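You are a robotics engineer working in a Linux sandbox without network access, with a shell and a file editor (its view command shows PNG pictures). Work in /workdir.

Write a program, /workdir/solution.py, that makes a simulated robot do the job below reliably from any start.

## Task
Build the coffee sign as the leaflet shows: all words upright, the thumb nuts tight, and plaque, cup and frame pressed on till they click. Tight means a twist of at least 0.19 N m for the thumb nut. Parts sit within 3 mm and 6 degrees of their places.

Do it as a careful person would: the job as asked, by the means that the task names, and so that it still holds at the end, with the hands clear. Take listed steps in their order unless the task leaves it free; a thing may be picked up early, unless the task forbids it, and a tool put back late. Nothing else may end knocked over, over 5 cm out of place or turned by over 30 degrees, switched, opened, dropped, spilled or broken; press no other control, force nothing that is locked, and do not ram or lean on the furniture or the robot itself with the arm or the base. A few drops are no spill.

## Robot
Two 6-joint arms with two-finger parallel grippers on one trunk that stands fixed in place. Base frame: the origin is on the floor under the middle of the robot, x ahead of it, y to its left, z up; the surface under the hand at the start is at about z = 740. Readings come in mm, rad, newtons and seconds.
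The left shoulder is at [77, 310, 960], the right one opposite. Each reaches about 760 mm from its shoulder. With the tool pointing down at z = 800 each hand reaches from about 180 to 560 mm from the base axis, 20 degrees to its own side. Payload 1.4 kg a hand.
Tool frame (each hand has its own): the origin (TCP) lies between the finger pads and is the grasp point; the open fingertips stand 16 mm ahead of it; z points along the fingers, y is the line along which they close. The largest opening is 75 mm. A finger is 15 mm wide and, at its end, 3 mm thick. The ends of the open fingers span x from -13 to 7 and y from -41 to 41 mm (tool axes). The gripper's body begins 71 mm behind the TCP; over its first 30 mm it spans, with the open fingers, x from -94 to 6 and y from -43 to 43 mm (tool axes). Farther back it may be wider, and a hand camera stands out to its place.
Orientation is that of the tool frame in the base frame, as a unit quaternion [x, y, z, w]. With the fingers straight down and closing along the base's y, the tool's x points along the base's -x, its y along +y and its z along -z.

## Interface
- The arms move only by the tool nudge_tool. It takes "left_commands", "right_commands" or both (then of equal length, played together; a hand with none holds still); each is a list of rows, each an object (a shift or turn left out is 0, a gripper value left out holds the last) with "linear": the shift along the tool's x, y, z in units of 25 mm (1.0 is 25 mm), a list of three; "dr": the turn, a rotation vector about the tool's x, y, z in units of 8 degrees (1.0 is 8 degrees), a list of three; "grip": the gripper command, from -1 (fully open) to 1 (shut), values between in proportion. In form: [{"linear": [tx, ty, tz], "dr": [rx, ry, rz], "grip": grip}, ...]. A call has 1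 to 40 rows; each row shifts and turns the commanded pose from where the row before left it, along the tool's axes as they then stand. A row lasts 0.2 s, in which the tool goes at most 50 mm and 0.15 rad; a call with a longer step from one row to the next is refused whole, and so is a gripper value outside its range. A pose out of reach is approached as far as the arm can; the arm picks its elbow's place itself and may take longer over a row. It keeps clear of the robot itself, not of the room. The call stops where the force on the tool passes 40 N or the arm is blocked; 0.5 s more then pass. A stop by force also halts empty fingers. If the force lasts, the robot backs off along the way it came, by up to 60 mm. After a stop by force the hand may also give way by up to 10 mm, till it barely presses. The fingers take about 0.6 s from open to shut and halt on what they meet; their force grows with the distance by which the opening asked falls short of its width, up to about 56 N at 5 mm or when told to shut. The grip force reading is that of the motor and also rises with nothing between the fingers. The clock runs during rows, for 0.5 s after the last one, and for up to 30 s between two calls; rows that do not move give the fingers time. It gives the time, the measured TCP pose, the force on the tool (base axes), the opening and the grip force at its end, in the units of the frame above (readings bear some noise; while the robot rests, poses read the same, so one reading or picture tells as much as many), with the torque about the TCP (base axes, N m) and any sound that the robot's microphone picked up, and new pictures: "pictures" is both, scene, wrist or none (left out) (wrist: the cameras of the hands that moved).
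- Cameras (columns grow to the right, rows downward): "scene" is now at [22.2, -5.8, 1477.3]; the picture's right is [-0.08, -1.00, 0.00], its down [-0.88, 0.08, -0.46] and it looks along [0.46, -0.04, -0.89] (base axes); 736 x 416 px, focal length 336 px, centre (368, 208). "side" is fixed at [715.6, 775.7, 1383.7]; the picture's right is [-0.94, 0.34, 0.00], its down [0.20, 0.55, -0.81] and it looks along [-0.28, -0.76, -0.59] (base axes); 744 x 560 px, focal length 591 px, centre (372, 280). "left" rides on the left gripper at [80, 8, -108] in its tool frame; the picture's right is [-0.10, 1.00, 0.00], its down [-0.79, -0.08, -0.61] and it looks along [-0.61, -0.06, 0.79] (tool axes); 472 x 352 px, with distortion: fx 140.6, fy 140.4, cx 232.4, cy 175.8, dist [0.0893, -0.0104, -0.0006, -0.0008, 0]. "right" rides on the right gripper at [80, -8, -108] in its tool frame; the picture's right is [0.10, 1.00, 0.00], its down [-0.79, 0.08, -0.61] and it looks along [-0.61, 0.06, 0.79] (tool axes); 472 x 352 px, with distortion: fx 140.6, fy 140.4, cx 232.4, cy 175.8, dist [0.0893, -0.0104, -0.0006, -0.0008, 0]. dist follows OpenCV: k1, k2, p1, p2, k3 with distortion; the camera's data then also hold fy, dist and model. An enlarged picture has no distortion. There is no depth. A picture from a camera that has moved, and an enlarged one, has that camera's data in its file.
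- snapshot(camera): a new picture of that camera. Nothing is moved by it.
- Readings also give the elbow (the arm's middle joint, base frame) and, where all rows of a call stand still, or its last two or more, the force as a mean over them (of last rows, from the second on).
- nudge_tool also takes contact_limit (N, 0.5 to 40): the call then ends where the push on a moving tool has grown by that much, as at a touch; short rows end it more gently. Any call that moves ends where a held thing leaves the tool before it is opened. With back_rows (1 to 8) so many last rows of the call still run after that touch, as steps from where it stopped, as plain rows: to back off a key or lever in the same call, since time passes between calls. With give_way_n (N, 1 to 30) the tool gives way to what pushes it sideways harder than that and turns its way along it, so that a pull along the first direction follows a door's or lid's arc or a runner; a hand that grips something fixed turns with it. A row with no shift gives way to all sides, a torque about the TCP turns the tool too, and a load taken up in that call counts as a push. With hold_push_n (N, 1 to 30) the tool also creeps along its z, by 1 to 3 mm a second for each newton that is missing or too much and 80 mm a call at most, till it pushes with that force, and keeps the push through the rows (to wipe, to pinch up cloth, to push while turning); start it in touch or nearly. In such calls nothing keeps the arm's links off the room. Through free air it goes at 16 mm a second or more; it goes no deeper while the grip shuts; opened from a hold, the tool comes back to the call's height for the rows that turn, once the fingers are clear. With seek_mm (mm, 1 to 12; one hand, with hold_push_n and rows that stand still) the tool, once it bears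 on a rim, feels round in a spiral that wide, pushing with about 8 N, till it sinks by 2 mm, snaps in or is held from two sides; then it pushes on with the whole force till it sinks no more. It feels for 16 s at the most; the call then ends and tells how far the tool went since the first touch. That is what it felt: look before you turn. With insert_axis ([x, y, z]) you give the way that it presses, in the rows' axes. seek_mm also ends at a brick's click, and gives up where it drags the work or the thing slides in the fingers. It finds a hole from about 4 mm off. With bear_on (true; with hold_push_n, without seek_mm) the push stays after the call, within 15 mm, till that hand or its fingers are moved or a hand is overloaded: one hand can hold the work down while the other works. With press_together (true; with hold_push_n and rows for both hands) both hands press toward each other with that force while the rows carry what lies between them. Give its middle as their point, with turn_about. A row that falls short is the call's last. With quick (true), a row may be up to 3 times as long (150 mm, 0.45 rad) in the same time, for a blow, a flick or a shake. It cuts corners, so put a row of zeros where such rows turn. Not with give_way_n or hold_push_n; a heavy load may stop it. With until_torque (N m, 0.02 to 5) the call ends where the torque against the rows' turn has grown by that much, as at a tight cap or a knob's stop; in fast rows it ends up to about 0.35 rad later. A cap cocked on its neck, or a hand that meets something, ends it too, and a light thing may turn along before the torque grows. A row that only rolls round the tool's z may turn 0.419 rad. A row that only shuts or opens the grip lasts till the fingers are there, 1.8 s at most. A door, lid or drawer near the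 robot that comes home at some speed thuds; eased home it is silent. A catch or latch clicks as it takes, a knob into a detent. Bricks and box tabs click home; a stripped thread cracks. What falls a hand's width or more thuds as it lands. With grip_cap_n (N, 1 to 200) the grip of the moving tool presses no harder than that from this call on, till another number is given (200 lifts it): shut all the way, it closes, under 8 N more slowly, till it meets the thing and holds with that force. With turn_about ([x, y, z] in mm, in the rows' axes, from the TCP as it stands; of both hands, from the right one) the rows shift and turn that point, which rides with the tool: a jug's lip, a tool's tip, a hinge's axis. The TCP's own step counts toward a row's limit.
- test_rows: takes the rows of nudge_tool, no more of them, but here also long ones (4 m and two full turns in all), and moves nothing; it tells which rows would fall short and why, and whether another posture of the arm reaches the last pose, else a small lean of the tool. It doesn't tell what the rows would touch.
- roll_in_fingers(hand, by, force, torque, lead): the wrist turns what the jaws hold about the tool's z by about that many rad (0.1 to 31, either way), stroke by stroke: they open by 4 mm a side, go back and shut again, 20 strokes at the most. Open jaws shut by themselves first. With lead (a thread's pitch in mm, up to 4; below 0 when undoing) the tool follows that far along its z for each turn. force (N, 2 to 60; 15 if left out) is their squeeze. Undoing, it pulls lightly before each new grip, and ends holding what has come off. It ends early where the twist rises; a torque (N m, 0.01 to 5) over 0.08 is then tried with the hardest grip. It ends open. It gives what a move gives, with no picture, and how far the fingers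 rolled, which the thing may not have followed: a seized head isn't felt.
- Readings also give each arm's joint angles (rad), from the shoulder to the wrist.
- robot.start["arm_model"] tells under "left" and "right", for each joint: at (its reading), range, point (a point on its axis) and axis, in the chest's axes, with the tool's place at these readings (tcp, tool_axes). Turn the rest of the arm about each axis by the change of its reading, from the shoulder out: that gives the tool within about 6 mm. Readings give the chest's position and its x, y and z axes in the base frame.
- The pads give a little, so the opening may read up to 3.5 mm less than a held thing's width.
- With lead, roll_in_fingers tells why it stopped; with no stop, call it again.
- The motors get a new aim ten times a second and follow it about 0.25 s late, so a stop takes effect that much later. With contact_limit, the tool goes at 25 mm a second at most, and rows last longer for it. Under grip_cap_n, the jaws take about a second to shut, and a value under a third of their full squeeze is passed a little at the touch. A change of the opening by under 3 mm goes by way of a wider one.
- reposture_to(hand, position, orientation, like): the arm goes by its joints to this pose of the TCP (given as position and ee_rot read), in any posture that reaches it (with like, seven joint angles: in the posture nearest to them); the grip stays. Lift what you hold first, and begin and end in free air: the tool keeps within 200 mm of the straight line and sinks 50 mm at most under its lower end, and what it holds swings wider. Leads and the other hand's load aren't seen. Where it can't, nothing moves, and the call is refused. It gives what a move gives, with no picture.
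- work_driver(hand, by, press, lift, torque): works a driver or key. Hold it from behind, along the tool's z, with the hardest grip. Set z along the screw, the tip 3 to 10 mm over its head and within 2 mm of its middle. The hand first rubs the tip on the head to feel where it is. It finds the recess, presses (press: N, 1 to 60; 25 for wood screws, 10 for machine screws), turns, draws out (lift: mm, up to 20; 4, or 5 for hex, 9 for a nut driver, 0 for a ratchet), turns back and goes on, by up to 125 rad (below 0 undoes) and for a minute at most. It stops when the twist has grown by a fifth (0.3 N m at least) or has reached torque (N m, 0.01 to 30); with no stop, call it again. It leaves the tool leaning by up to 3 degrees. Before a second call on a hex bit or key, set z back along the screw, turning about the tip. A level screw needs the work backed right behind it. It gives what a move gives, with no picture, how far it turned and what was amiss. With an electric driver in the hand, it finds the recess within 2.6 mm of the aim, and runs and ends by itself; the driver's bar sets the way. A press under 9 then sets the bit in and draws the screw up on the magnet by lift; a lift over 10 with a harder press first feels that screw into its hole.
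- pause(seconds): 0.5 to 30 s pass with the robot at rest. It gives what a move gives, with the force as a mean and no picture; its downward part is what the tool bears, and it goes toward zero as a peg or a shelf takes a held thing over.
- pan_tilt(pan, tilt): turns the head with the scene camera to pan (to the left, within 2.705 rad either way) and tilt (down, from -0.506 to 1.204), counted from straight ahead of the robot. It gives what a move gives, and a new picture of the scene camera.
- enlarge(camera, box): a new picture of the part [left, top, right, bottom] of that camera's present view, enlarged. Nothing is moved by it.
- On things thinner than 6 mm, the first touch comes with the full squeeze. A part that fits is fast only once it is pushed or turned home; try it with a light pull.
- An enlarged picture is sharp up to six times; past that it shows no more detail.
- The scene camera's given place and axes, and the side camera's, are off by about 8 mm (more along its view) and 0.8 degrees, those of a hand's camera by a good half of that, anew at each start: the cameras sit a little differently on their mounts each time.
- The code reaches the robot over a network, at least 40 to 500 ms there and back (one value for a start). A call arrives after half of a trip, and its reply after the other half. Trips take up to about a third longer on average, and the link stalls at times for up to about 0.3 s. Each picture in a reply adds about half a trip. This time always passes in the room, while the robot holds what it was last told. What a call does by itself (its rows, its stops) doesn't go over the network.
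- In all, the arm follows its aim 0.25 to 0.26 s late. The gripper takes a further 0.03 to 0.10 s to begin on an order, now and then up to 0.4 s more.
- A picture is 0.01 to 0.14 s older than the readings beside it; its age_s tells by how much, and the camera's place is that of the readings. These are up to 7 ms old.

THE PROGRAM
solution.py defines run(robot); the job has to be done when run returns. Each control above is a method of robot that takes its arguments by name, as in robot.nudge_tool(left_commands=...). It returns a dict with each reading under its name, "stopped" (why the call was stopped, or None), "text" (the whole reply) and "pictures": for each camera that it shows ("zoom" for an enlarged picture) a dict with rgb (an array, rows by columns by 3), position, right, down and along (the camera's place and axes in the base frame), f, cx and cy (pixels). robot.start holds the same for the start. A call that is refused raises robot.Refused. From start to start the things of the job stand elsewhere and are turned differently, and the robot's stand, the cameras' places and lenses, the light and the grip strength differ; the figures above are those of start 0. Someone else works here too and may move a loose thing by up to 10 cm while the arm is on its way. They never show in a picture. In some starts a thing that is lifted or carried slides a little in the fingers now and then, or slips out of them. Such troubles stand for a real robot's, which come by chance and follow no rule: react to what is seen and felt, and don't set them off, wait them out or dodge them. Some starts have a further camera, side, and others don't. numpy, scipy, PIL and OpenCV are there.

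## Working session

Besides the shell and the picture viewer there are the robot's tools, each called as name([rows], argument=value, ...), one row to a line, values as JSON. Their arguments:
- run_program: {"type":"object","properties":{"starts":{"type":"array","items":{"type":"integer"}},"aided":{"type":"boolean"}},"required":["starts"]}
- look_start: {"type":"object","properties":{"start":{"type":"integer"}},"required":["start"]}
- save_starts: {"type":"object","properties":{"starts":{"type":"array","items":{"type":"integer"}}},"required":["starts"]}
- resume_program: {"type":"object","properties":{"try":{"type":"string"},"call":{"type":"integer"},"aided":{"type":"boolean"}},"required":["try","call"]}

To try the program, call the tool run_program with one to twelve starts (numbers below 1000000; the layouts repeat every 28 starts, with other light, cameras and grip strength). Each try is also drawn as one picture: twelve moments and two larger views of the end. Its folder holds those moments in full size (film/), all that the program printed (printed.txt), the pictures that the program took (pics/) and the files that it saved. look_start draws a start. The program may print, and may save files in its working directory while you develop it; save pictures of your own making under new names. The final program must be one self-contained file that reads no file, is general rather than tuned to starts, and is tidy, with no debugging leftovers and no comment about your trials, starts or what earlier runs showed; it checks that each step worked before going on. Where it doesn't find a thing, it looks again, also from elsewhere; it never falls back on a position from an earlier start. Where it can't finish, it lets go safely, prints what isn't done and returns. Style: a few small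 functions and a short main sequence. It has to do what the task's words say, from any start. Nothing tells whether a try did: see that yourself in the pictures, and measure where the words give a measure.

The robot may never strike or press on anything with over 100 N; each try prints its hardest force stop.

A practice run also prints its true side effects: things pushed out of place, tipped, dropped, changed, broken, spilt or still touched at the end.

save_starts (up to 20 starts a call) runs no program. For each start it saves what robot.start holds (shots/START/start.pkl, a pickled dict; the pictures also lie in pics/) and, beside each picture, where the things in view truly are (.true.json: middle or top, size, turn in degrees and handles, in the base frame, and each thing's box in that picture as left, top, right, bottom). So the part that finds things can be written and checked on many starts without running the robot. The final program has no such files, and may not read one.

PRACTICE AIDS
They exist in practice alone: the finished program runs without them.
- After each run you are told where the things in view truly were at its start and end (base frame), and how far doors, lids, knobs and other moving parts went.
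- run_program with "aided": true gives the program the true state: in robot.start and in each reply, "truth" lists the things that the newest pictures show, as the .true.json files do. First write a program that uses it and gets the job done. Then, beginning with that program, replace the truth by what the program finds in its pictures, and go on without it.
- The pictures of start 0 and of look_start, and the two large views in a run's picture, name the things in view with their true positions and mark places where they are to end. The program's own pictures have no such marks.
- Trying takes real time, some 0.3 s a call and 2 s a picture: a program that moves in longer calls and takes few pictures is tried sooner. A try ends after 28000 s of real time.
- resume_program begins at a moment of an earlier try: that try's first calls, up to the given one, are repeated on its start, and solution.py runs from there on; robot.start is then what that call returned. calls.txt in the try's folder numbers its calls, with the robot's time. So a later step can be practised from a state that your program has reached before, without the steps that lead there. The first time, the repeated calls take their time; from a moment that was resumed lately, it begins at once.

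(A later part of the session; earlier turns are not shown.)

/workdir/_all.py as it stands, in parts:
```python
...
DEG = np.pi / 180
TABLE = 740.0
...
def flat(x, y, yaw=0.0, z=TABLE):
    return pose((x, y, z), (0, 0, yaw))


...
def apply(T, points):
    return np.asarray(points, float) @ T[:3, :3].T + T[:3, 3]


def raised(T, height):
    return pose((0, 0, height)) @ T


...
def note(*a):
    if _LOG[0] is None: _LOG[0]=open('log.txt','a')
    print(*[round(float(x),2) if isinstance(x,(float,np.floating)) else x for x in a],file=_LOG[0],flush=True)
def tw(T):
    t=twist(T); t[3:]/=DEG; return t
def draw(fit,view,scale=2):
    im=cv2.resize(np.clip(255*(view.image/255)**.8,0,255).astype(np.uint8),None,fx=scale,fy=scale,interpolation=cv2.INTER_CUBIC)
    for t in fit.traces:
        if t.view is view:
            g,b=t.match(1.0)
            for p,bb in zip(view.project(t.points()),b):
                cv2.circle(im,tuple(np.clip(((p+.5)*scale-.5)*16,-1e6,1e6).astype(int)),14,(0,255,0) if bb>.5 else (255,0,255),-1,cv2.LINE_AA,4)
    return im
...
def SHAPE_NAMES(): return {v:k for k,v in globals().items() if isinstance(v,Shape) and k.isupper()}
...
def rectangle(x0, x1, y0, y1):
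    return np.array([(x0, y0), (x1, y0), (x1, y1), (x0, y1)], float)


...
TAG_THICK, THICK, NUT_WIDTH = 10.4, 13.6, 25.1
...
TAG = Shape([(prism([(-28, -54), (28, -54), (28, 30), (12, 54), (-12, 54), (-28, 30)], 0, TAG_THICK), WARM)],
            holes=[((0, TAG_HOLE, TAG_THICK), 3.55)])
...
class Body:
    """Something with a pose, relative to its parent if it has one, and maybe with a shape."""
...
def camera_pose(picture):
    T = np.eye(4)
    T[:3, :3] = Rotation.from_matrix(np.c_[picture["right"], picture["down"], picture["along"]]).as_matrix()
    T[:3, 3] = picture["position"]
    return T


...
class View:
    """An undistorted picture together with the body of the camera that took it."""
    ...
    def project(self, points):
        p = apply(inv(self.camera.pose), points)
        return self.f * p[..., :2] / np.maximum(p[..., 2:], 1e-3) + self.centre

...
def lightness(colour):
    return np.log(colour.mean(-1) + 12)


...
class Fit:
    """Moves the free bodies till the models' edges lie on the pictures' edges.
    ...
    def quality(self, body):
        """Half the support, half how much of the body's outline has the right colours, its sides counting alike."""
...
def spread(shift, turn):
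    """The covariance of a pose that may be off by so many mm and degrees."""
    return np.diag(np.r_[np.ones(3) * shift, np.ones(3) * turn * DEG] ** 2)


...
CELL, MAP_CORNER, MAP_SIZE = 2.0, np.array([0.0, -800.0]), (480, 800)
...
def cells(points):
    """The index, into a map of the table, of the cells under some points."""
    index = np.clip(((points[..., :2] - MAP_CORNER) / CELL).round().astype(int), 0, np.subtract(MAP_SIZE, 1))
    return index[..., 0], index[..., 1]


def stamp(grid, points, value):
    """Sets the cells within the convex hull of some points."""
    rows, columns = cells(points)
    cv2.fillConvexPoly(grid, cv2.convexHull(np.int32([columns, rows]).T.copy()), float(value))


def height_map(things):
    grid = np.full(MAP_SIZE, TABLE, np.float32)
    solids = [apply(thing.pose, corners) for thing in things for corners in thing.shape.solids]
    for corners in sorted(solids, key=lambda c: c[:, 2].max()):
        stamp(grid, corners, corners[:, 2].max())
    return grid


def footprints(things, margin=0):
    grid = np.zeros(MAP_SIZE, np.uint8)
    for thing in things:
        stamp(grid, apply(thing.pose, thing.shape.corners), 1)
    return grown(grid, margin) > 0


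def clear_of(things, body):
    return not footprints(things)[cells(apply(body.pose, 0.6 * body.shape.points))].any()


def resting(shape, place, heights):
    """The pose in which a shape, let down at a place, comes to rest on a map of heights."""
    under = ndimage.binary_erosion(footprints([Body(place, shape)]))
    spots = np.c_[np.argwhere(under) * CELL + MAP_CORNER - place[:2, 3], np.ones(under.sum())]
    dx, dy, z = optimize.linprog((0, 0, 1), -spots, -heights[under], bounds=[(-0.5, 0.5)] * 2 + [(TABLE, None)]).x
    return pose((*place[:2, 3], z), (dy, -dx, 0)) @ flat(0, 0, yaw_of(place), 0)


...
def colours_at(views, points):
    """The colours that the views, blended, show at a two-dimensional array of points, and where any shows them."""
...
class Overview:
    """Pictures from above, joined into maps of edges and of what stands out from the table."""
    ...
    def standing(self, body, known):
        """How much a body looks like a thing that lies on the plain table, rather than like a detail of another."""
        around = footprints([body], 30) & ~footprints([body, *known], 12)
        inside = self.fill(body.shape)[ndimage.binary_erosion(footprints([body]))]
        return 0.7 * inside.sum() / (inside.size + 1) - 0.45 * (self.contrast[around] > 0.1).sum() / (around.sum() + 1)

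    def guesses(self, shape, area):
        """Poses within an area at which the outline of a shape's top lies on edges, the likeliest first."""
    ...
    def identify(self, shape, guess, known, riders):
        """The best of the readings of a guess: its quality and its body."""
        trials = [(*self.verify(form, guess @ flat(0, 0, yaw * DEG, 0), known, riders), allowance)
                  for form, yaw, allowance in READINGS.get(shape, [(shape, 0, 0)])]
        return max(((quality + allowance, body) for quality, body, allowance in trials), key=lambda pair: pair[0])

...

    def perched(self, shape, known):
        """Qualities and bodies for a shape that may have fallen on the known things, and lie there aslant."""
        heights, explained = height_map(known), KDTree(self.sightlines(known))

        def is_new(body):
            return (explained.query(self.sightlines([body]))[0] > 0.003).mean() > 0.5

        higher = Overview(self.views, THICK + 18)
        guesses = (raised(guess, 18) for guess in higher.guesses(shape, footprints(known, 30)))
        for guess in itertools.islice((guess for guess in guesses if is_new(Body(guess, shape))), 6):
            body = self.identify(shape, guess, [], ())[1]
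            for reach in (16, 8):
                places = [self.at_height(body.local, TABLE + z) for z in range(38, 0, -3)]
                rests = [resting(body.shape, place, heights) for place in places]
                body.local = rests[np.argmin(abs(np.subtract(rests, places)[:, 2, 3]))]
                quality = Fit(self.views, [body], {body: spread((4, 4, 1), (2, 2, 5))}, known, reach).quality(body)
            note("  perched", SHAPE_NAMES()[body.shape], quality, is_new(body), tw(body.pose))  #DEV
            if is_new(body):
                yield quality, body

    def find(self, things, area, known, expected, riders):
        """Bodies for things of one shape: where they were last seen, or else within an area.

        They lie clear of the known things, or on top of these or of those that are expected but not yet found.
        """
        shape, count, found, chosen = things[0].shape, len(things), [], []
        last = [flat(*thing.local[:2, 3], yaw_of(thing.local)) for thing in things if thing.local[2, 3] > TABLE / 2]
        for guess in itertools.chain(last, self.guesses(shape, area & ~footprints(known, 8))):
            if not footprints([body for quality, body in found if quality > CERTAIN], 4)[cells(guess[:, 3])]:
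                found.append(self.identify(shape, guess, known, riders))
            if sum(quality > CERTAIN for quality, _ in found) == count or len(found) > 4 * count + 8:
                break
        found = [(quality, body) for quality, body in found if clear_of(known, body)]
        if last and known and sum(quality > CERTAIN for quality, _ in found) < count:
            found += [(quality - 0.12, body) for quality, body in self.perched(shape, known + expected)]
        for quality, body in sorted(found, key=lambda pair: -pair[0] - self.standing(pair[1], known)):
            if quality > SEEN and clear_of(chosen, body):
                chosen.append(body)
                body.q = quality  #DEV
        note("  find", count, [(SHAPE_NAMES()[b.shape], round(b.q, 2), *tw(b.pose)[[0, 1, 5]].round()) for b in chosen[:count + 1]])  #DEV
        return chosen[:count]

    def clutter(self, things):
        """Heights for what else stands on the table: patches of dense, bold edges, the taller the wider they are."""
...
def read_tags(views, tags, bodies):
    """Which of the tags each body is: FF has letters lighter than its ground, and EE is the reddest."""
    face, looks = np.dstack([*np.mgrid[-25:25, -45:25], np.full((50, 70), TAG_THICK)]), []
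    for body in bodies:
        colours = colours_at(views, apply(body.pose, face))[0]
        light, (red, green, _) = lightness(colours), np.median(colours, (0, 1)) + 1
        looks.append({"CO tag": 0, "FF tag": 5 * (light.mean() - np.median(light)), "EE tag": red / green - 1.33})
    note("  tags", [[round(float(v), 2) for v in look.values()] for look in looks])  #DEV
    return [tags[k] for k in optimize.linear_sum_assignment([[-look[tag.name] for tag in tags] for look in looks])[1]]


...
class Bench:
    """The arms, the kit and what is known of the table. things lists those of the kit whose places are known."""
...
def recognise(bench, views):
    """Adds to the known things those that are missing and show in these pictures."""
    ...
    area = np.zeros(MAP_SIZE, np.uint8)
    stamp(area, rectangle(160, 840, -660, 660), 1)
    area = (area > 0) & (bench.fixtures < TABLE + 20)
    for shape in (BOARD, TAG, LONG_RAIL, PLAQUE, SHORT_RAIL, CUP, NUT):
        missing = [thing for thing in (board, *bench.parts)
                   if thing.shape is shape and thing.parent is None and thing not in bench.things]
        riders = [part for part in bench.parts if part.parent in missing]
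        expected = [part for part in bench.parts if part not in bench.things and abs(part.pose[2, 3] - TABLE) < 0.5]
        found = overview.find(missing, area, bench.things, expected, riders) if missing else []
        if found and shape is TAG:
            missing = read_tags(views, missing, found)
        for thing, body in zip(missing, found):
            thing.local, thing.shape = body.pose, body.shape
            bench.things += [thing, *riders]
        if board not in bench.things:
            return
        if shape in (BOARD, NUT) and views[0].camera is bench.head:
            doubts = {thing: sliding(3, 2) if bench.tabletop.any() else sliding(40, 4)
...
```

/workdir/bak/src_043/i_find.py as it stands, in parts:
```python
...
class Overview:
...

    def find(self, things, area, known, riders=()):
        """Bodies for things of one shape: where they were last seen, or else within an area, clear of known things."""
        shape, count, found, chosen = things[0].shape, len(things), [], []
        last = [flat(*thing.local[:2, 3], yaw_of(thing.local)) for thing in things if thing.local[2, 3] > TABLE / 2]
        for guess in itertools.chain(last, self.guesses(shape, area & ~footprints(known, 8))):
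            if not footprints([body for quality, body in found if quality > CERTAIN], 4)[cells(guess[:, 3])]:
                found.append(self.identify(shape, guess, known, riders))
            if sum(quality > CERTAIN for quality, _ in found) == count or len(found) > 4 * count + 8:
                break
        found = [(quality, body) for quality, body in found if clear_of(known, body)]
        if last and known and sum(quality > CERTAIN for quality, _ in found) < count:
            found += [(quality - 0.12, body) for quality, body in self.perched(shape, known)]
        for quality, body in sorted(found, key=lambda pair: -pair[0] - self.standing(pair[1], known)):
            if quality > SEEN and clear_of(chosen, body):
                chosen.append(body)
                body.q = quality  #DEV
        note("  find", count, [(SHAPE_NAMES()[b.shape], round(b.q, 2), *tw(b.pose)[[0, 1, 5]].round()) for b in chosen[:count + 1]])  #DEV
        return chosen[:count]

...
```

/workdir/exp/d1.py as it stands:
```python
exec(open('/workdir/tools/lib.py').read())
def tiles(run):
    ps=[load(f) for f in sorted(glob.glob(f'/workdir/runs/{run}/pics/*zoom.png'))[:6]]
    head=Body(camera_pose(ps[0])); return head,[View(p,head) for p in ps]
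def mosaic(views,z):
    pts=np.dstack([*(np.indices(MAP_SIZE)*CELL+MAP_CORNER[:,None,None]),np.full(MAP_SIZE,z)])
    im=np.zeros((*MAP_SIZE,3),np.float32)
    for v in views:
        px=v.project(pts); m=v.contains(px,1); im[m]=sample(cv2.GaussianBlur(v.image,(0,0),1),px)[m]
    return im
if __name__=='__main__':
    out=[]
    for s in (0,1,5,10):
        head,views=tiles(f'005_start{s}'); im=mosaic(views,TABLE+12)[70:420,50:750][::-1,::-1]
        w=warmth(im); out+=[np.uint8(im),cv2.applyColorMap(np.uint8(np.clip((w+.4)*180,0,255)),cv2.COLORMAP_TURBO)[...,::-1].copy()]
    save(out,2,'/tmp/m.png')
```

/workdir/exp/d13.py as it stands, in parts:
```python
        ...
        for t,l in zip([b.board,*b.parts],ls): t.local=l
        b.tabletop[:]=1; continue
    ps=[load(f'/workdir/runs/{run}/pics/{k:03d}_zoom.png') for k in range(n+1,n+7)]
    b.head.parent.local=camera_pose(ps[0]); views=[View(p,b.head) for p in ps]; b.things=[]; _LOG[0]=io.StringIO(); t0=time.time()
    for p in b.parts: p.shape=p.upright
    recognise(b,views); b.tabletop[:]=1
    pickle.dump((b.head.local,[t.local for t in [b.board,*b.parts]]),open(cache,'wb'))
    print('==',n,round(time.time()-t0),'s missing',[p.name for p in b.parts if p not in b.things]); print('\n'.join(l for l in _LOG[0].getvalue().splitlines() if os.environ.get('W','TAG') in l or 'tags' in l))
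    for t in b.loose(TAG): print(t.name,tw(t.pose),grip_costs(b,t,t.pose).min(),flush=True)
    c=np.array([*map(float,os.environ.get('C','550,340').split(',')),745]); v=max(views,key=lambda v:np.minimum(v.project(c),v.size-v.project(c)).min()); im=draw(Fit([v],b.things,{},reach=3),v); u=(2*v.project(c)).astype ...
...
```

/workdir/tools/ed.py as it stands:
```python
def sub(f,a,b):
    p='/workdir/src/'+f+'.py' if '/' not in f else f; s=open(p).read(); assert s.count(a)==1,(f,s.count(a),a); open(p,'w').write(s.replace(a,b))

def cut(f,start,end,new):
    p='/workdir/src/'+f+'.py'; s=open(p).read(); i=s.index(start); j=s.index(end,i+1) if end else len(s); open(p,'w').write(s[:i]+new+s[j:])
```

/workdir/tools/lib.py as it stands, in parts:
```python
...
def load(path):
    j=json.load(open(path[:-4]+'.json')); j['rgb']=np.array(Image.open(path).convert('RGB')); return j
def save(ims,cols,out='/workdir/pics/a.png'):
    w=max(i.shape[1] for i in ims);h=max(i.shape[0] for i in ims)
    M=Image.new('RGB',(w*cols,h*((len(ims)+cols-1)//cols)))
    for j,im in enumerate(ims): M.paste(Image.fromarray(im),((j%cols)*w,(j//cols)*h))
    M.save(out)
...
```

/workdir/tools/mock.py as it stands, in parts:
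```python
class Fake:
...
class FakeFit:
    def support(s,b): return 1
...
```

```bash
cd /workdir && export OMP_NUM_THREADS=1 && python3 - <<'EOF'
exec(open('tools/ed.py').read())
sub('i_find','''    def find(self, things, area, known, expected, riders):
        """Bodies for things of one shape: where they were last seen, or else within an area.

        They lie clear of the known things, or on top of these or of those that are expected but not yet found.
        """
        shape, count''','''    def find(self, things, area, known, riders=()):
        """Bodies for things of one shape: where they were last seen, or else within an area.

        They lie clear of the known things, on top of them, or under those that are aloft.
        """
        if not things:
            return []
        shape, count''')
sub('i_find','''for quality, body in found if clear_of(known, body)]''','''for quality, body in found if clear_of(itertools.filterfalse(aloft, known), body)]''')
sub('i_find','self.perched(shape, known + expected)','self.perched(shape, known)')
sub('i_find','''        colours = colours_at(views, apply(body.pose, face))[0]
        light, (red, green, _) = lightness(colours), np.median(colours, (0, 1)) + 1
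''','''        points = apply(body.pose, face)
        covered = footprints([other for other in bodies if aloft(other) > aloft(body)], 8)[cells(points)]
        colours = colours_at(views, points)[0][~covered | covered.all()]
        light, (red, green, _) = lightness(colours), np.median(colours, 0) + 1
''')
sub('l_survey','''        found = overview.find(missing, area, bench.things, expected, riders) if missing else []
''','''        found = overview.find([thing for thing in missing if aloft(thing)], area, bench.things + expected)
        found += overview.find([thing for thing in missing if not aloft(thing)], area, bench.things + found, riders)
''')
import glob
f=[f for f in glob.glob('/workdir/src/*.py') if 'def clear_of' in open(f).read()][0]
sub(f,'def clear_of(','''def aloft(thing):
    """Whether a loose thing was off the table when last seen: in a hand that has lost it, or on another thing."""
    return bool(thing.parent is None and thing.local[2, 3] > TABLE + 1)


def clear_of(''')
EOF
sed -i "s/    for p in b.parts: p.shape=p.upright/    for p in b.parts: p.shape=p.upright\n    if arg.endswith(':f'): b.parts[seated].local=flat(420,100,0,820)/" exp/d13.py
time W=TAG python3 exp/d13.py 045_start206 4:0:c 114:0:c 195:1:c 219:1:f 257:1 298:1:f 342:1 2>&1 | grep -v head | tail -70; cat /tmp/old.txt
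```

```text
== 219 10 s missing []
  perched TAG 0.78 True [523.15 385.29 750.49  -0.7    0.15 100.22]
  perched TAG 0.43 True [ 552.62  365.76  750.4    10.02   -6.75 -171.94]
  perched TAG 0.37 False [521.57 365.16 750.48  -0.11   0.1   69.37]
  perched TAG 0.78 False [ 468.19  128.18  767.99   -3.06    0.07 -105.89]
  perched TAG 0.36 False [521.07 362.7  750.41   0.37  -0.91  73.99]
  perched TAG 0.24 True [498.23 406.89 752.61   1.57  -0.31  13.25]
  find 1 [('TAG', 0.66, 523.0, 385.0, 100.0), ('TAG', 0.45, 792.0, -84.0, 180.0)]
  find 1 [('TAG', 0.86, 549.0, 361.0, -106.0)]
  tags [[0.0, 0.72, -0.1], [0.0, -0.43, 0.13]]
FF tag [523.2  385.42 750.49  -0.7    0.15 100.27] 0.16000000000000003
EE tag [ 549.34  361.24  740.      0.     -0.   -105.91] 1005.16
== 257 7 s missing []
  perched TAG 0.79 True [522.84 385.2  750.51  -0.69   0.12 100.29]
  perched TAG 0.43 True [ 552.34  365.78  750.38   10.17   -6.89 -171.98]
  perched TAG 0.79 False [ 468.01  127.93  768.1    -3.1    -0.05 -105.85]
  perched TAG 0.35 False [520.68 362.7  750.48   0.31  -1.21  73.84]
  perched TAG 0.22 True [497.95 406.79 752.63   1.29  -0.47  12.7 ]
  perched TAG 0.19 True [493.15 410.05 752.22   3.22   3.18   4.8 ]
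  find 1 [('TAG', 0.67, 523.0, 385.0, 100.0)]
  find 1 [('TAG', 0.85, 549.0, 361.0, -106.0)]
  tags [[0.0, 0.71, -0.1], [0.0, -0.44, 0.13]]
FF tag [522.92 385.32 750.51  -0.69   0.12 100.32] 0.16000000000000003
EE tag [ 549.16  361.16  740.     -0.     -0.   -105.89] 1005.16
== 298 11 s missing []
  perched TAG 0.32 True [544.12 326.49 749.16   7.03  -2.38  -2.01]
  perched TAG 0.32 True [ 491.69 -351.24  753.55    9.74   16.76  -83.32]
  perched TAG 0.19 True [ 478.78 -354.92  753.91   15.53  -10.81   87.07]
  perched TAG 0.35 False [367.7  304.69 754.06  -3.06  -4.97  -4.58]
  perched TAG 0.25 True [ 493.32 -356.93  752.57   12.7    -9.12   77.2 ]
  perched TAG 0.3 True [ 394.35 -212.62  753.34    4.28   -4.49   95.55]
  find 1 [('TAG', 0.48, 795.0, 235.0, 166.0)]
  perched TAG 0.55 False [784.42 229.08 750.46  -2.62  -0.55 165.89]
  perched TAG 0.5 False [790.52 253.08 750.71  -3.22  -3.22 167.95]
  perched TAG 0.39 True [784.02 203.71 750.29   0.32  -0.22   6.43]
  perched TAG 0.42 True [ 787.53  182.82  750.56    2.36    5.2  -168.72]
  perched TAG 0.38 True [779.7  169.93 748.52   9.25  -2.87  17.63]
  perched TAG 0.37 True [436.91 110.18 764.41   1.64  -7.71 164.7 ]
  find 1 [('TAG', 0.74, 549.0, 361.0, -106.0)]
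  tags [[0.0, 0.18, -0.27], [0.0, 0.4, -0.06]]
FF tag [ 548.67  361.15  740.      0.     -0.   -105.74] 0.16000000000000003
EE tag [794.58 234.78 740.    -0.     0.   165.65] 1000.0
== 342 9 s missing []
  perched TAG 0.37 True [437.64 110.01 764.29   1.93  -4.94 164.71]
  perched TAG 0.3 True [409.21 146.47 762.56  -6.46  -1.85  71.91]
  perched TAG 0.26 True [ 430.04 -103.73  753.23    9.21  -22.48  100.7 ]
  perched TAG 0.19 True [ 477.83  155.01  764.69    2.41    4.27 -105.53]
  perched TAG 0.14 True [406.96 167.77 763.39  -1.06  -2.17  42.32]
  perched TAG 0.25 True [ 483.95   94.67  773.68   16.15   -4.27 -173.81]
  find 2 [('TAG', 0.74, 549.0, 360.0, -106.0), ('TAG', 0.45, 792.0, -84.0, 180.0), ('TAG', 0.51, 795.0, 234.0, 166.0)]
  tags [[0.0, -0.01, 0.08], [0.0, 0.71, -0.15]]
FF tag [792.13 -83.95 740.     0.     0.   179.96] 1000.0
EE tag [ 549.03  360.21  740.      0.     -0.   -105.87] 0.16000000000000003
0 start0/drops/111 CO tag z 753.0 tilt 8 | ('TAG', array([ 3.,  0., -8.]), 0) [0.41, 0.31, 0.28] missing [] 19
1 start0/drops/436 FF tag z 773.0 tilt 22 | ('TAG', array([ 1.,  0., -1.]), 22) [0.78, 0.44, 0.36] missing [] 16
real	0m38.962s
user	0m38.167s
sys	0m0.486s
```

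```bash
cd /workdir && export OMP_NUM_THREADS=1 && cat > exp/d14.py <<'EOF'
__name__='x'; exec(open('/workdir/exp/d1.py').read()); exec(open('/workdir/tools/mock.py').read())
run='045_start206'; b=Bench(Fake(206)); n=298
b.parts[0].parent=b.board
b.head.local,ls=pickle.load(open(f'/tmp/sv_{run}_257.pkl','rb'))
for t,l in zip([b.board,*b.parts],ls): t.local=l
ps=[load(f'/workdir/runs/{run}/pics/{k:03d}_zoom.png') for k in range(n+1,n+7)]
b.head.parent.local=camera_pose(ps[0]); views=[View(p,b.head) for p in ps]
known=[b.board]+[p for p in b.parts if p is not b.parts[1]]
out=[]
for h in (THICK,THICK+8,THICK+18):
    o=Overview(views,h); a=np.zeros(MAP_SIZE,np.uint8); stamp(a,rectangle(480,600,250,380),1)
    print(h,[tw(g)[[0,1,5]] for g in o.guesses(TAG,a>0)])
    for g in itertools.islice(o.guesses(TAG,a>0),4):
        q,bd=o.identify(TAG,raised(g,h-THICK),[],()); print('   ',q,tw(bd.pose))
    out+=[cv2.resize(np.uint8(255*np.dstack([m[200:340,480:640]]*3))[::-1,::-1],None,fx=3,fy=3) for m in (o.warm,o.edges.max(0))]
c=np.array([550,340,745.]); v=max(views,key=lambda v:np.minimum(v.project(c),v.size-v.project(c)).min())
for y in (305,315,326):
  bd=Body(resting(TAG,flat(543,y,-2*DEG),height_map(known)),TAG)
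  f=Fit(views,[bd],{bd:spread((4,4,1),(2,2,5))},known,16); print(y,f.quality(bd),f.support(bd),tw(bd.pose))
  im=draw(Fit([v],[bd],{},known,reach=3),v); u=(2*v.project(c)).astype(int); r=260
  out.append(np.pad(im,((r,r),(r,r),(0,0)))[u[1]:u[1]+2*r,u[0]:u[0]+2*r])
save(out,3,'/tmp/a.png')
EOF
python3 exp/d14.py; cat /tmp/old.txt
```

```text
13.6 [array([ 548.  ,  360.  , -106.81]), array([540.  , 306.  ,   3.01]), array([542.  , 286.  , 174.82]), array([548.  , 328.  , 171.81]), array([526.  , 288.  ,   6.03]), array([536.  , 260.  , 159.75]), array([568.  , 276.  , -94.75]), array([514.  , 268.  ,  93.44]), array([504.  , 274.  ,  99.47]), array([494.  , 324.  , 144.68]), array([502.  , 372.  ,  72.34]), array([490.  , 304.  ,  -7.34])]
    0.739350748018191 [ 548.98  361.21  740.     -0.     -0.   -105.77]
    0.45922806772967395 [546.74 307.07 740.     0.     0.    -3.26]
    0.3397333820478402 [545.59 285.68 740.     0.     0.   176.2 ]
    0.29428579727725074 [549.25 323.88 740.     0.     0.   171.36]
21.6 [array([ 542.  ,  356.  , -106.81]), array([540.  , 304.  ,  -1.31]), array([536.  , 284.  , 174.82]), array([542.  , 324.  , 171.81]), array([532.  , 260.  , 162.77]), array([498.  , 270.  ,  99.47]), array([568.  , 322.  ,   3.01]), array([562.  , 276.  , -91.74]), array([510.  , 268.  ,  90.43]), array([486.  , 300.  ,  -4.32]), array([496.  , 368.  ,  72.34]), array([488.  , 320.  , 144.68]), array([480.  , 380.  ,  54.26])]
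    0.7199200518844272 [ 549.17  361.03  740.     -0.     -0.   -105.84]
    0.5368087033350004 [547.32 308.8  740.     0.     0.    -3.83]
    0.34860327816833947 [545.73 286.06 740.     0.     0.   176.04]
    0.3100975826425274 [549.3  323.26 740.     0.     0.   171.72]
31.6 [array([ 532.  ,  352.  , -103.79]), array([532.  , 298.  ,  -1.31]), array([530.  , 288.  ,  -1.31]), array([532.  , 318.  ,  -4.32]), array([512.  , 282.  ,   6.03]), array([524.  , 254.  , 159.75]), array([502.  , 264.  ,  93.44]), array([556.  , 272.  , -91.74]), array([490.  , 266.  ,  99.47]), array([486.  , 296.  , -13.37]), array([482.  , 314.  , 144.68]), array([490.  , 364.  ,  72.34])]
    0.5680181839217853 [ 549.87  360.11  740.     -0.     -0.   -106.9 ]
    0.5663544097959964 [547.33 308.34 740.     0.     0.    -4.09]
    0.378285237258202 [546.94 303.04 740.     0.     0.    -4.09]
    0.31600035935859955 [548.38 328.3  740.     0.     0.    -3.43]
305 0.5622735853626698 0.737297714223172 [542.33 305.23 747.53   7.3   -2.     0.9 ]
315 0.5749235217283845 0.747061362616713 [542.7  305.51 747.     7.47  -2.06   0.99]
326 0.3229565558833703 0.40903585981827545 [543.31 327.62 749.59   8.1   -2.4    0.03]
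0 start0/drops/111 CO tag z 753.0 tilt 8 | ('TAG', array([ 3.,  0., -8.]), 0) [0.41, 0.31, 0.28] missing [] 19
1 start0/drops/436 FF tag z 773.0 tilt 22 | ('TAG', array([ 1.,  0., -1.]), 22) [0.78, 0.44, 0.36] missing [] 16
```

View /tmp/a.png

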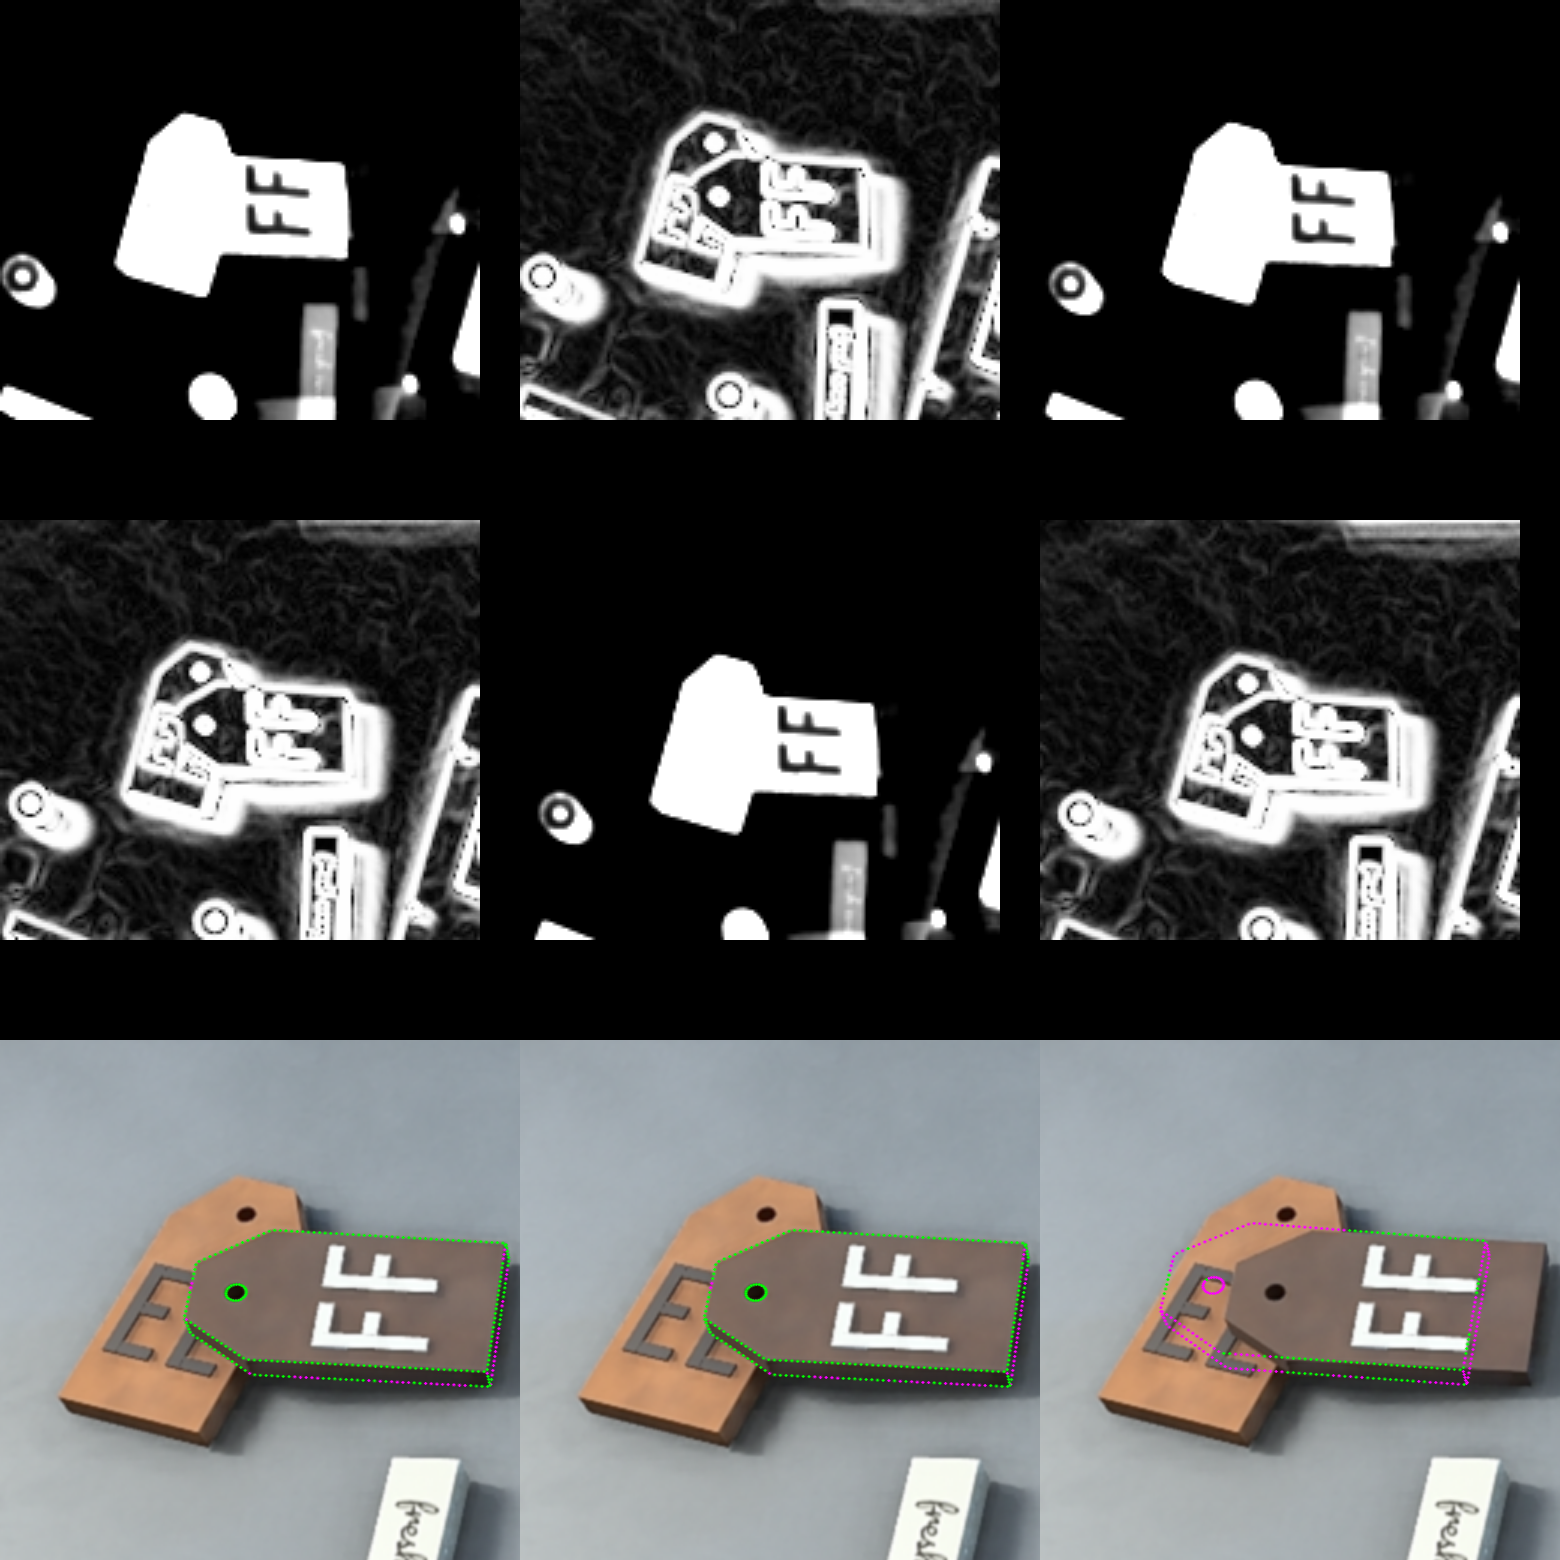

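```bash
cd /workdir && export OMP_NUM_THREADS=1 && python3 - <<'EOF'
exec(open('tools/ed.py').read())
sub('i_find','def perched(self, shape, known):','def perched(self, shape, area, known):')
sub('i_find','higher.guesses(shape, footprints(known, 30))','higher.guesses(shape, area & footprints(known, 60))')
sub('i_find','(quality - 0.12, body) for quality, body in self.perched(shape, known)','(quality - 0.1, body) for quality, body in self.perched(shape, area, known)')
sub('i_find','round(b.q, 2), *tw','round(b.q, 2), round(float(self.standing(b, known)), 2), *tw')
sub('/workdir/exp/d13.py',"b.tabletop[:]=1; continue","b.tabletop[:]=1; b.fixtures=np.load(f'/tmp/fx_{run}.npy'); continue")
sub('/workdir/exp/d13.py',"    recognise(b,views); b.tabletop[:]=1\n","    recognise(b,views)\n    if not b.tabletop.any(): b.fixtures=np.maximum(b.fixtures,Overview(views,0).clutter(b.things)); np.save(f'/tmp/fx_{run}.npy',b.fixtures)\n    b.tabletop[:]=1\n")
EOF
time W=TAG python3 exp/d13.py 045_start206 4:0 114:0:c 195:1:c 219:1:f 298:1:f 342:1 2>&1 | grep -v head | tail -70; cat /tmp/old.txt; ps aux | grep d9 | head -3
```

```text
== 4 9 s missing []
  find 3 [('TAG', 0.87, 0.59, 705.0, 438.0, 156.0), ('TAG', 0.8, 0.62, 550.0, 361.0, -106.0), ('TAG', 0.75, 0.52, 553.0, 270.0, -95.0), ('TAG', 0.45, 0.44, 792.0, -85.0, 180.0)]
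  tags [[0.0, 0.79, -0.12], [0.0, -0.58, 0.12], [0.0, -0.82, -0.22]]
CO tag [553.26 270.94 740.     0.    -0.   -94.85] 0.16000000000000003
FF tag [704.74 437.96 740.    -0.    -0.   155.75] 1000.0
EE tag [ 549.6   361.13  740.     -0.     -0.   -106.05] 0.16000000000000003
== 219 9 s missing []
  perched TAG 0.78 True [523.15 385.29 750.49  -0.7    0.15 100.22]
  perched TAG 0.43 True [ 552.62  365.76  750.4    10.02   -6.75 -171.94]
  perched TAG 0.37 False [521.57 365.16 750.48  -0.11   0.1   69.37]
  perched TAG 0.78 False [ 468.19  128.18  767.99   -3.06    0.07 -105.89]
  perched TAG 0.36 False [521.07 362.7  750.41   0.37  -0.91  73.99]
  perched TAG 0.51 True [734.84 -81.9  739.76   9.39   6.14 175.8 ]
  find 1 [('TAG', 0.68, 0.48, 523.0, 385.0, 100.0)]
  find 1 [('TAG', 0.86, 0.48, 549.0, 361.0, -106.0)]
  tags [[0.0, 0.72, -0.1], [0.0, -0.43, 0.13]]
FF tag [523.2  385.42 750.49  -0.7    0.15 100.27] 0.16000000000000003
EE tag [ 549.34  361.24  740.      0.     -0.   -105.91] 1005.16
== 298 10 s missing []
  perched TAG 0.57 True [542.37 305.14 747.61   7.18  -1.98   0.79]
  perched TAG 0.58 True [542.34 305.1  747.66   7.15  -1.96   0.76]
  perched TAG 0.33 True [543.7  326.91 749.24   6.95  -2.32  -0.88]
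  perched TAG 0.17 True [518.94 289.25 745.54  -0.25 -11.81 178.89]
  perched TAG 0.5 True [734.56 -81.29 740.08   9.31   4.81 176.88]
  perched TAG 0.33 True [ 490.99 -351.53  753.62    8.72   16.36  -83.74]
  find 1 [('TAG', 0.48, 0.49, 542.0, 305.0, 1.0)]
  find 1 [('TAG', 0.86, 0.67, 549.0, 361.0, -106.0)]
  tags [[0.0, 0.84, -0.12], [0.0, -0.49, 0.13]]
FF tag [542.43 305.14 747.66   7.15  -1.97   0.81] 0.0
EE tag [ 549.23  361.3   740.      0.     -0.   -105.74] 4.123377777777778
== 342 13 s missing ['FF tag']
  perched TAG 0.54 True [541.53 299.94 746.94   6.83  -1.73  -0.11]
  perched TAG 0.3 True [544.09 325.41 749.05  -0.92 -12.48 171.74]
  perched TAG 0.5 True [734.86 -81.51 740.01   9.24   6.5  175.69]
  perched TAG 0.23 True [ 493.64 -357.71  752.27   11.97   -8.82   77.02]
  perched TAG 0.34 True [ 491.8  -352.07  753.49    9.11   14.65  -82.52]
  perched TAG 0.34 False [367.74 304.8  754.07  -2.81  -4.82  -4.52]
  perched TAG 0.37 True [437.6  110.32 764.27   1.95  -4.96 164.63]
  perched TAG 0.31 True [ 428.77 -146.67  740.07    1.7    -3.26   97.87]
  perched TAG 0.19 True [ 477.91  155.23  764.68    2.48    4.26 -105.66]
  perched TAG 0.16 True [386.78 280.81 740.06   2.07  -1.08  88.19]
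  perched TAG 0.26 True [ 429.7  -103.42  753.03    9.25  -22.18  100.46]
  perched TAG 0.17 True [529.82 229.7  750.98  -5.   -10.65 -21.62]
  find 1 [('TAG', 0.74, 0.62, 549.0, 360.0, -106.0)]
  tags [[0.0, -0.01, 0.08]]
EE tag [ 549.39  360.31  740.      0.     -0.   -105.99] 0.16000000000000003
0 start0/drops/111 CO tag z 753.0 tilt 8 | ('TAG', array([ 3.,  0., -8.]), 0) [0.41, 0.31, 0.28] missing [] 19
1 start0/drops/436 FF tag z 773.0 tilt 22 | ('TAG', array([ 1.,  0., -1.]), 22) [0.78, 0.44, 0.36] missing [] 16
2 start1/drops/149 FF tag z 767.0 tilt 12 | None [0.44, 0.32, 0.31] missing [] 33
3 start1/drops/74 CO tag z 775.0 tilt 15 | ('TAG', array([ 0., -1.,  1.]), 15) [0.96, 0.43, 0.33] missing [] 36
agent    14764  0.0  0.0   4320  2632 ?        S    10:04   0:00 grep d9
real	0m43.093s
user	0m42.057s
sys	0m0.737s
```

```bash
cd /workdir && export OMP_NUM_THREADS=1 && python3 - <<'EOF'
exec(open('tools/ed.py').read())
sub('i_find','''                quality = Fit(self.views, [body], {body: spread((4, 4, 1), (2, 2, 5))}, known, reach).quality(body)
            note("  perched", SHAPE_NAMES()[body.shape], quality, is_new(body), tw(body.pose))  #DEV
            if is_new(body):
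                yield quality, body''','''                fit = Fit(self.views, [body], {body: spread((4, 4, 1), (2, 2, 5))}, known, reach)
            note("  perched", SHAPE_NAMES()[body.shape], fit.quality(body), fit.support(body), is_new(body), tw(body.pose))  #DEV
            if is_new(body):
                yield fit.quality(body), body''')
EOF
time timeout 560 python3 exp/d9.py new tag nut cup plaque rail > /tmp/new.txt 2>&1; cat /tmp/old.txt; echo; cat /tmp/new.txt
```

```text
0 start0/drops/111 CO tag z 753.0 tilt 8 | ('TAG', array([ 3.,  0., -8.]), 0) [0.41, 0.31, 0.28] missing [] 19
1 start0/drops/436 FF tag z 773.0 tilt 22 | ('TAG', array([ 1.,  0., -1.]), 22) [0.78, 0.44, 0.36] missing [] 16
2 start1/drops/149 FF tag z 767.0 tilt 12 | None [0.44, 0.32, 0.31] missing [] 33
3 start1/drops/74 CO tag z 775.0 tilt 15 | ('TAG', array([ 0., -1.,  1.]), 15) [0.96, 0.43, 0.33] missing [] 36
4 start10/drops/1131 lower rail z 772.0 tilt 0 | ('LONG_RAIL', array([ 0., -0., -1.]), 1) [0.77, 0.61, 0.48] missing [] 18
5 start10/drops/1295 left rail z 785.0 tilt 0 | ('SHORT_RAIL', array([ 22.,  10., -36.]), 5) [0.91, 0.45, 0.43] missing [] 14
6 start10/drops/254 FF tag z 772.0 tilt 13 | ('TAG', array([-1., -0.,  2.]), 14) [0.78, 0.78, 0.77] missing [] 20
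7 start10/drops/320 EE tag z 770.0 tilt 0 | None [] missing [] 21
8 start10/drops/480 FF nut z 772.0 tilt 0 | ('NUT', array([  56., -338.,  -25.]), 0) [0.88, 0.67, 0.67] missing [] 22
9 start10/drops/624 cup z 767.0 tilt 90 | None [] missing [] 11
10 start10/drops/776 plaque z 766.0 tilt 90 | None [] missing ['cup'] 13
11 start12/drops/185 FF tag z 778.0 tilt 15 | ('TAG', array([ 0., -0., -0.]), 13) [0.72, 0.58, 0.35] missing [] 28
12 start12/drops/2582 left rail z 771.0 tilt 98 | ('SHORT_RAIL', array([  -6., -374.,  -24.]), 0) [0.78, 0.78] missing [] 7
13 start12/drops/275 EE tag z 764.0 tilt 20 | None [] missing [] 21
14 start12/drops/94 CO tag z 765.0 tilt 6 | ('TAG', array([ 1., -0.,  1.]), 6) [0.98, 0.33, 0.3] missing [] 31
15 start2/drops/116 CO tag z 765.0 tilt 11 | ('TAG', array([-1.,  0.,  0.]), 11) [0.97, 0.42, 0.39] missing [] 17
16 start2/drops/176 FF tag z 766.0 tilt 14 | ('TAG', array([ 0.,  1., -0.]), 13) [0.79, 0.79, 0.43] missing [] 12
17 start2/drops/640 EE nut z 761.0 tilt 0 | None [] missing [] 14
18 start2/drops/723 cup z 754.0 tilt 145 | ('CUP', array([ 1., -1., -7.]), 0) [] missing [] 10
19 start2/drops/784 plaque z 769.0 tilt 16 | None [] missing [] 14
20 start5/drops/306 FF tag z 771.0 tilt 12 | ('TAG', array([-0.,  0., -1.]), 13) [0.96, 0.65, 0.48] missing ['plaque'] 28
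21 start5/drops/672 FF nut z 778.0 tilt 145 | ('NUT', array([-212.,  240.,  -31.]), 0) [0.56, 0.54, 0.52] missing ['EE nut'] 39
22 start5/drops/989 lower rail z 759.0 tilt 23 | ('LONG_RAIL', array([-1., -0.,  1.]), 30) [0.87, 0.63, 0.18] missing [] 30
23 start7/drops/458 EE nut z 772.0 tilt 0 | None [] missing [] 24
24 start7/drops/561 cup z 754.0 tilt 47 | ('CUP', array([ 2.,  3., -7.]), 0) [] missing [] 31
25 start7/drops/712 lower rail z 759.0 tilt 11 | ('LONG_RAIL', array([  3.,  -6., -12.]), 0) [] missing ['cup', 'right rail'] 24
26 start7/drops/97 CO tag z 759.0 tilt 31 | ('TAG', array([ 0., -0.,  1.]), 31) [0.96, 0.26, 0.24] missing [] 24
27 start8/drops/116 FF tag z 769.0 tilt 8 | ('TAG', array([ 1., -0., -1.]), 8) [0.79, 0.48, 0.32] missing [] 24
28 start8/drops/1466 lower rail z 776.0 tilt 90 | ('LONG_RAIL', array([ 1.,  1., -4.]), 2) [0.88, 0.88, 0.85] missing [] 33
29 start8/drops/1636 left rail z 782.0 tilt 87 | ('SHORT_RAIL', array([  50., -346.,  -35.]), 0) [0.63, 0.44, 0.44] missing ['cup'] 26

0 start0/drops/111 CO tag z 753.0 tilt 8 | ('TAG', array([ 1.,  0., -1.]), 8) [0.83, 0.34, 0.26] missing [] 24
1 start0/drops/436 FF tag z 773.0 tilt 22 | ('TAG', array([ 1.,  0., -1.]), 22) [0.78, 0.44, 0.38] missing [] 16
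2 start1/drops/149 FF tag z 767.0 tilt 12 | None [0.33, 0.31, 0.31] missing [] 34
3 start1/drops/74 CO tag z 775.0 tilt 15 | ('TAG', array([ 0., -1.,  1.]), 15) [0.96, 0.34, 0.31] missing [] 41
4 start10/drops/1131 lower rail z 772.0 tilt 0 | ('LONG_RAIL', array([ 0., -0., -1.]), 1) [0.94, 0.77, 0.61] missing [] 20
5 start10/drops/1295 left rail z 785.0 tilt 0 | ('SHORT_RAIL', array([ 22.,  10., -36.]), 5) [0.91, 0.73, 0.45] missing [] 15
6 start10/drops/254 FF tag z 772.0 tilt 13 | ('TAG', array([-1., -0.,  2.]), 14) [0.78, 0.78, 0.77] missing [] 18
7 start10/drops/320 EE tag z 770.0 tilt 0 | None [] missing [] 22
8 start10/drops/480 FF nut z 772.0 tilt 0 | ('NUT', array([  56., -338.,  -25.]), 0) [0.93, 0.88, 0.67] missing [] 25
9 start10/drops/624 cup z 767.0 tilt 90 | None [] missing [] 12
10 start10/drops/776 plaque z 766.0 tilt 90 | None [] missing ['cup'] 14
11 start12/drops/185 FF tag z 778.0 tilt 15 | ('TAG', array([ 0., -0., -0.]), 13) [0.72, 0.58, 0.35] missing [] 27
12 start12/drops/2582 left rail z 771.0 tilt 98 | ('SHORT_RAIL', array([  -6., -374.,  -24.]), 0) [0.79, 0.78, 0.78] missing [] 7
13 start12/drops/275 EE tag z 764.0 tilt 20 | None [] missing [] 20
14 start12/drops/94 CO tag z 765.0 tilt 6 | ('TAG', array([ 1., -0.,  1.]), 6) [0.98, 0.47, 0.28] missing [] 26
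15 start2/drops/116 CO tag z 765.0 tilt 11 | ('TAG', array([-1.,  0.,  0.]), 11) [0.97, 0.42, 0.38] missing [] 19
16 start2/drops/176 FF tag z 766.0 tilt 14 | ('TAG', array([ 0.,  1., -0.]), 13) [0.79, 0.79, 0.43] missing [] 12
17 start2/drops/640 EE nut z 761.0 tilt 0 | None [] missing [] 16
18 start2/drops/723 cup z 754.0 tilt 145 | ('CUP', array([ 1., -1., -7.]), 0) [] missing [] 11
19 start2/drops/784 plaque z 769.0 tilt 16 | None [] missing [] 11
20 start5/drops/306 FF tag z 771.0 tilt 12 | ('TAG', array([-0.,  0., -1.]), 13) [0.96, 0.65, 0.48] missing ['plaque'] 33
21 start5/drops/672 FF nut z 778.0 tilt 145 | ('NUT', array([-212.,  240.,  -31.]), 0) [0.56, 0.54, 0.52] missing [] 33
22 start5/drops/989 lower rail z 759.0 tilt 23 | ('LONG_RAIL', array([-1., -0.,  1.]), 30) [0.87, 0.63, 0.6] missing [] 28
23 start7/drops/458 EE nut z 772.0 tilt 0 | None [] missing [] 24
24 start7/drops/561 cup z 754.0 tilt 47 | ('CUP', array([ 2.,  3., -7.]), 0) [] missing [] 31
real	9m20.015s
user	9m5.774s
sys	0m5.971s
```

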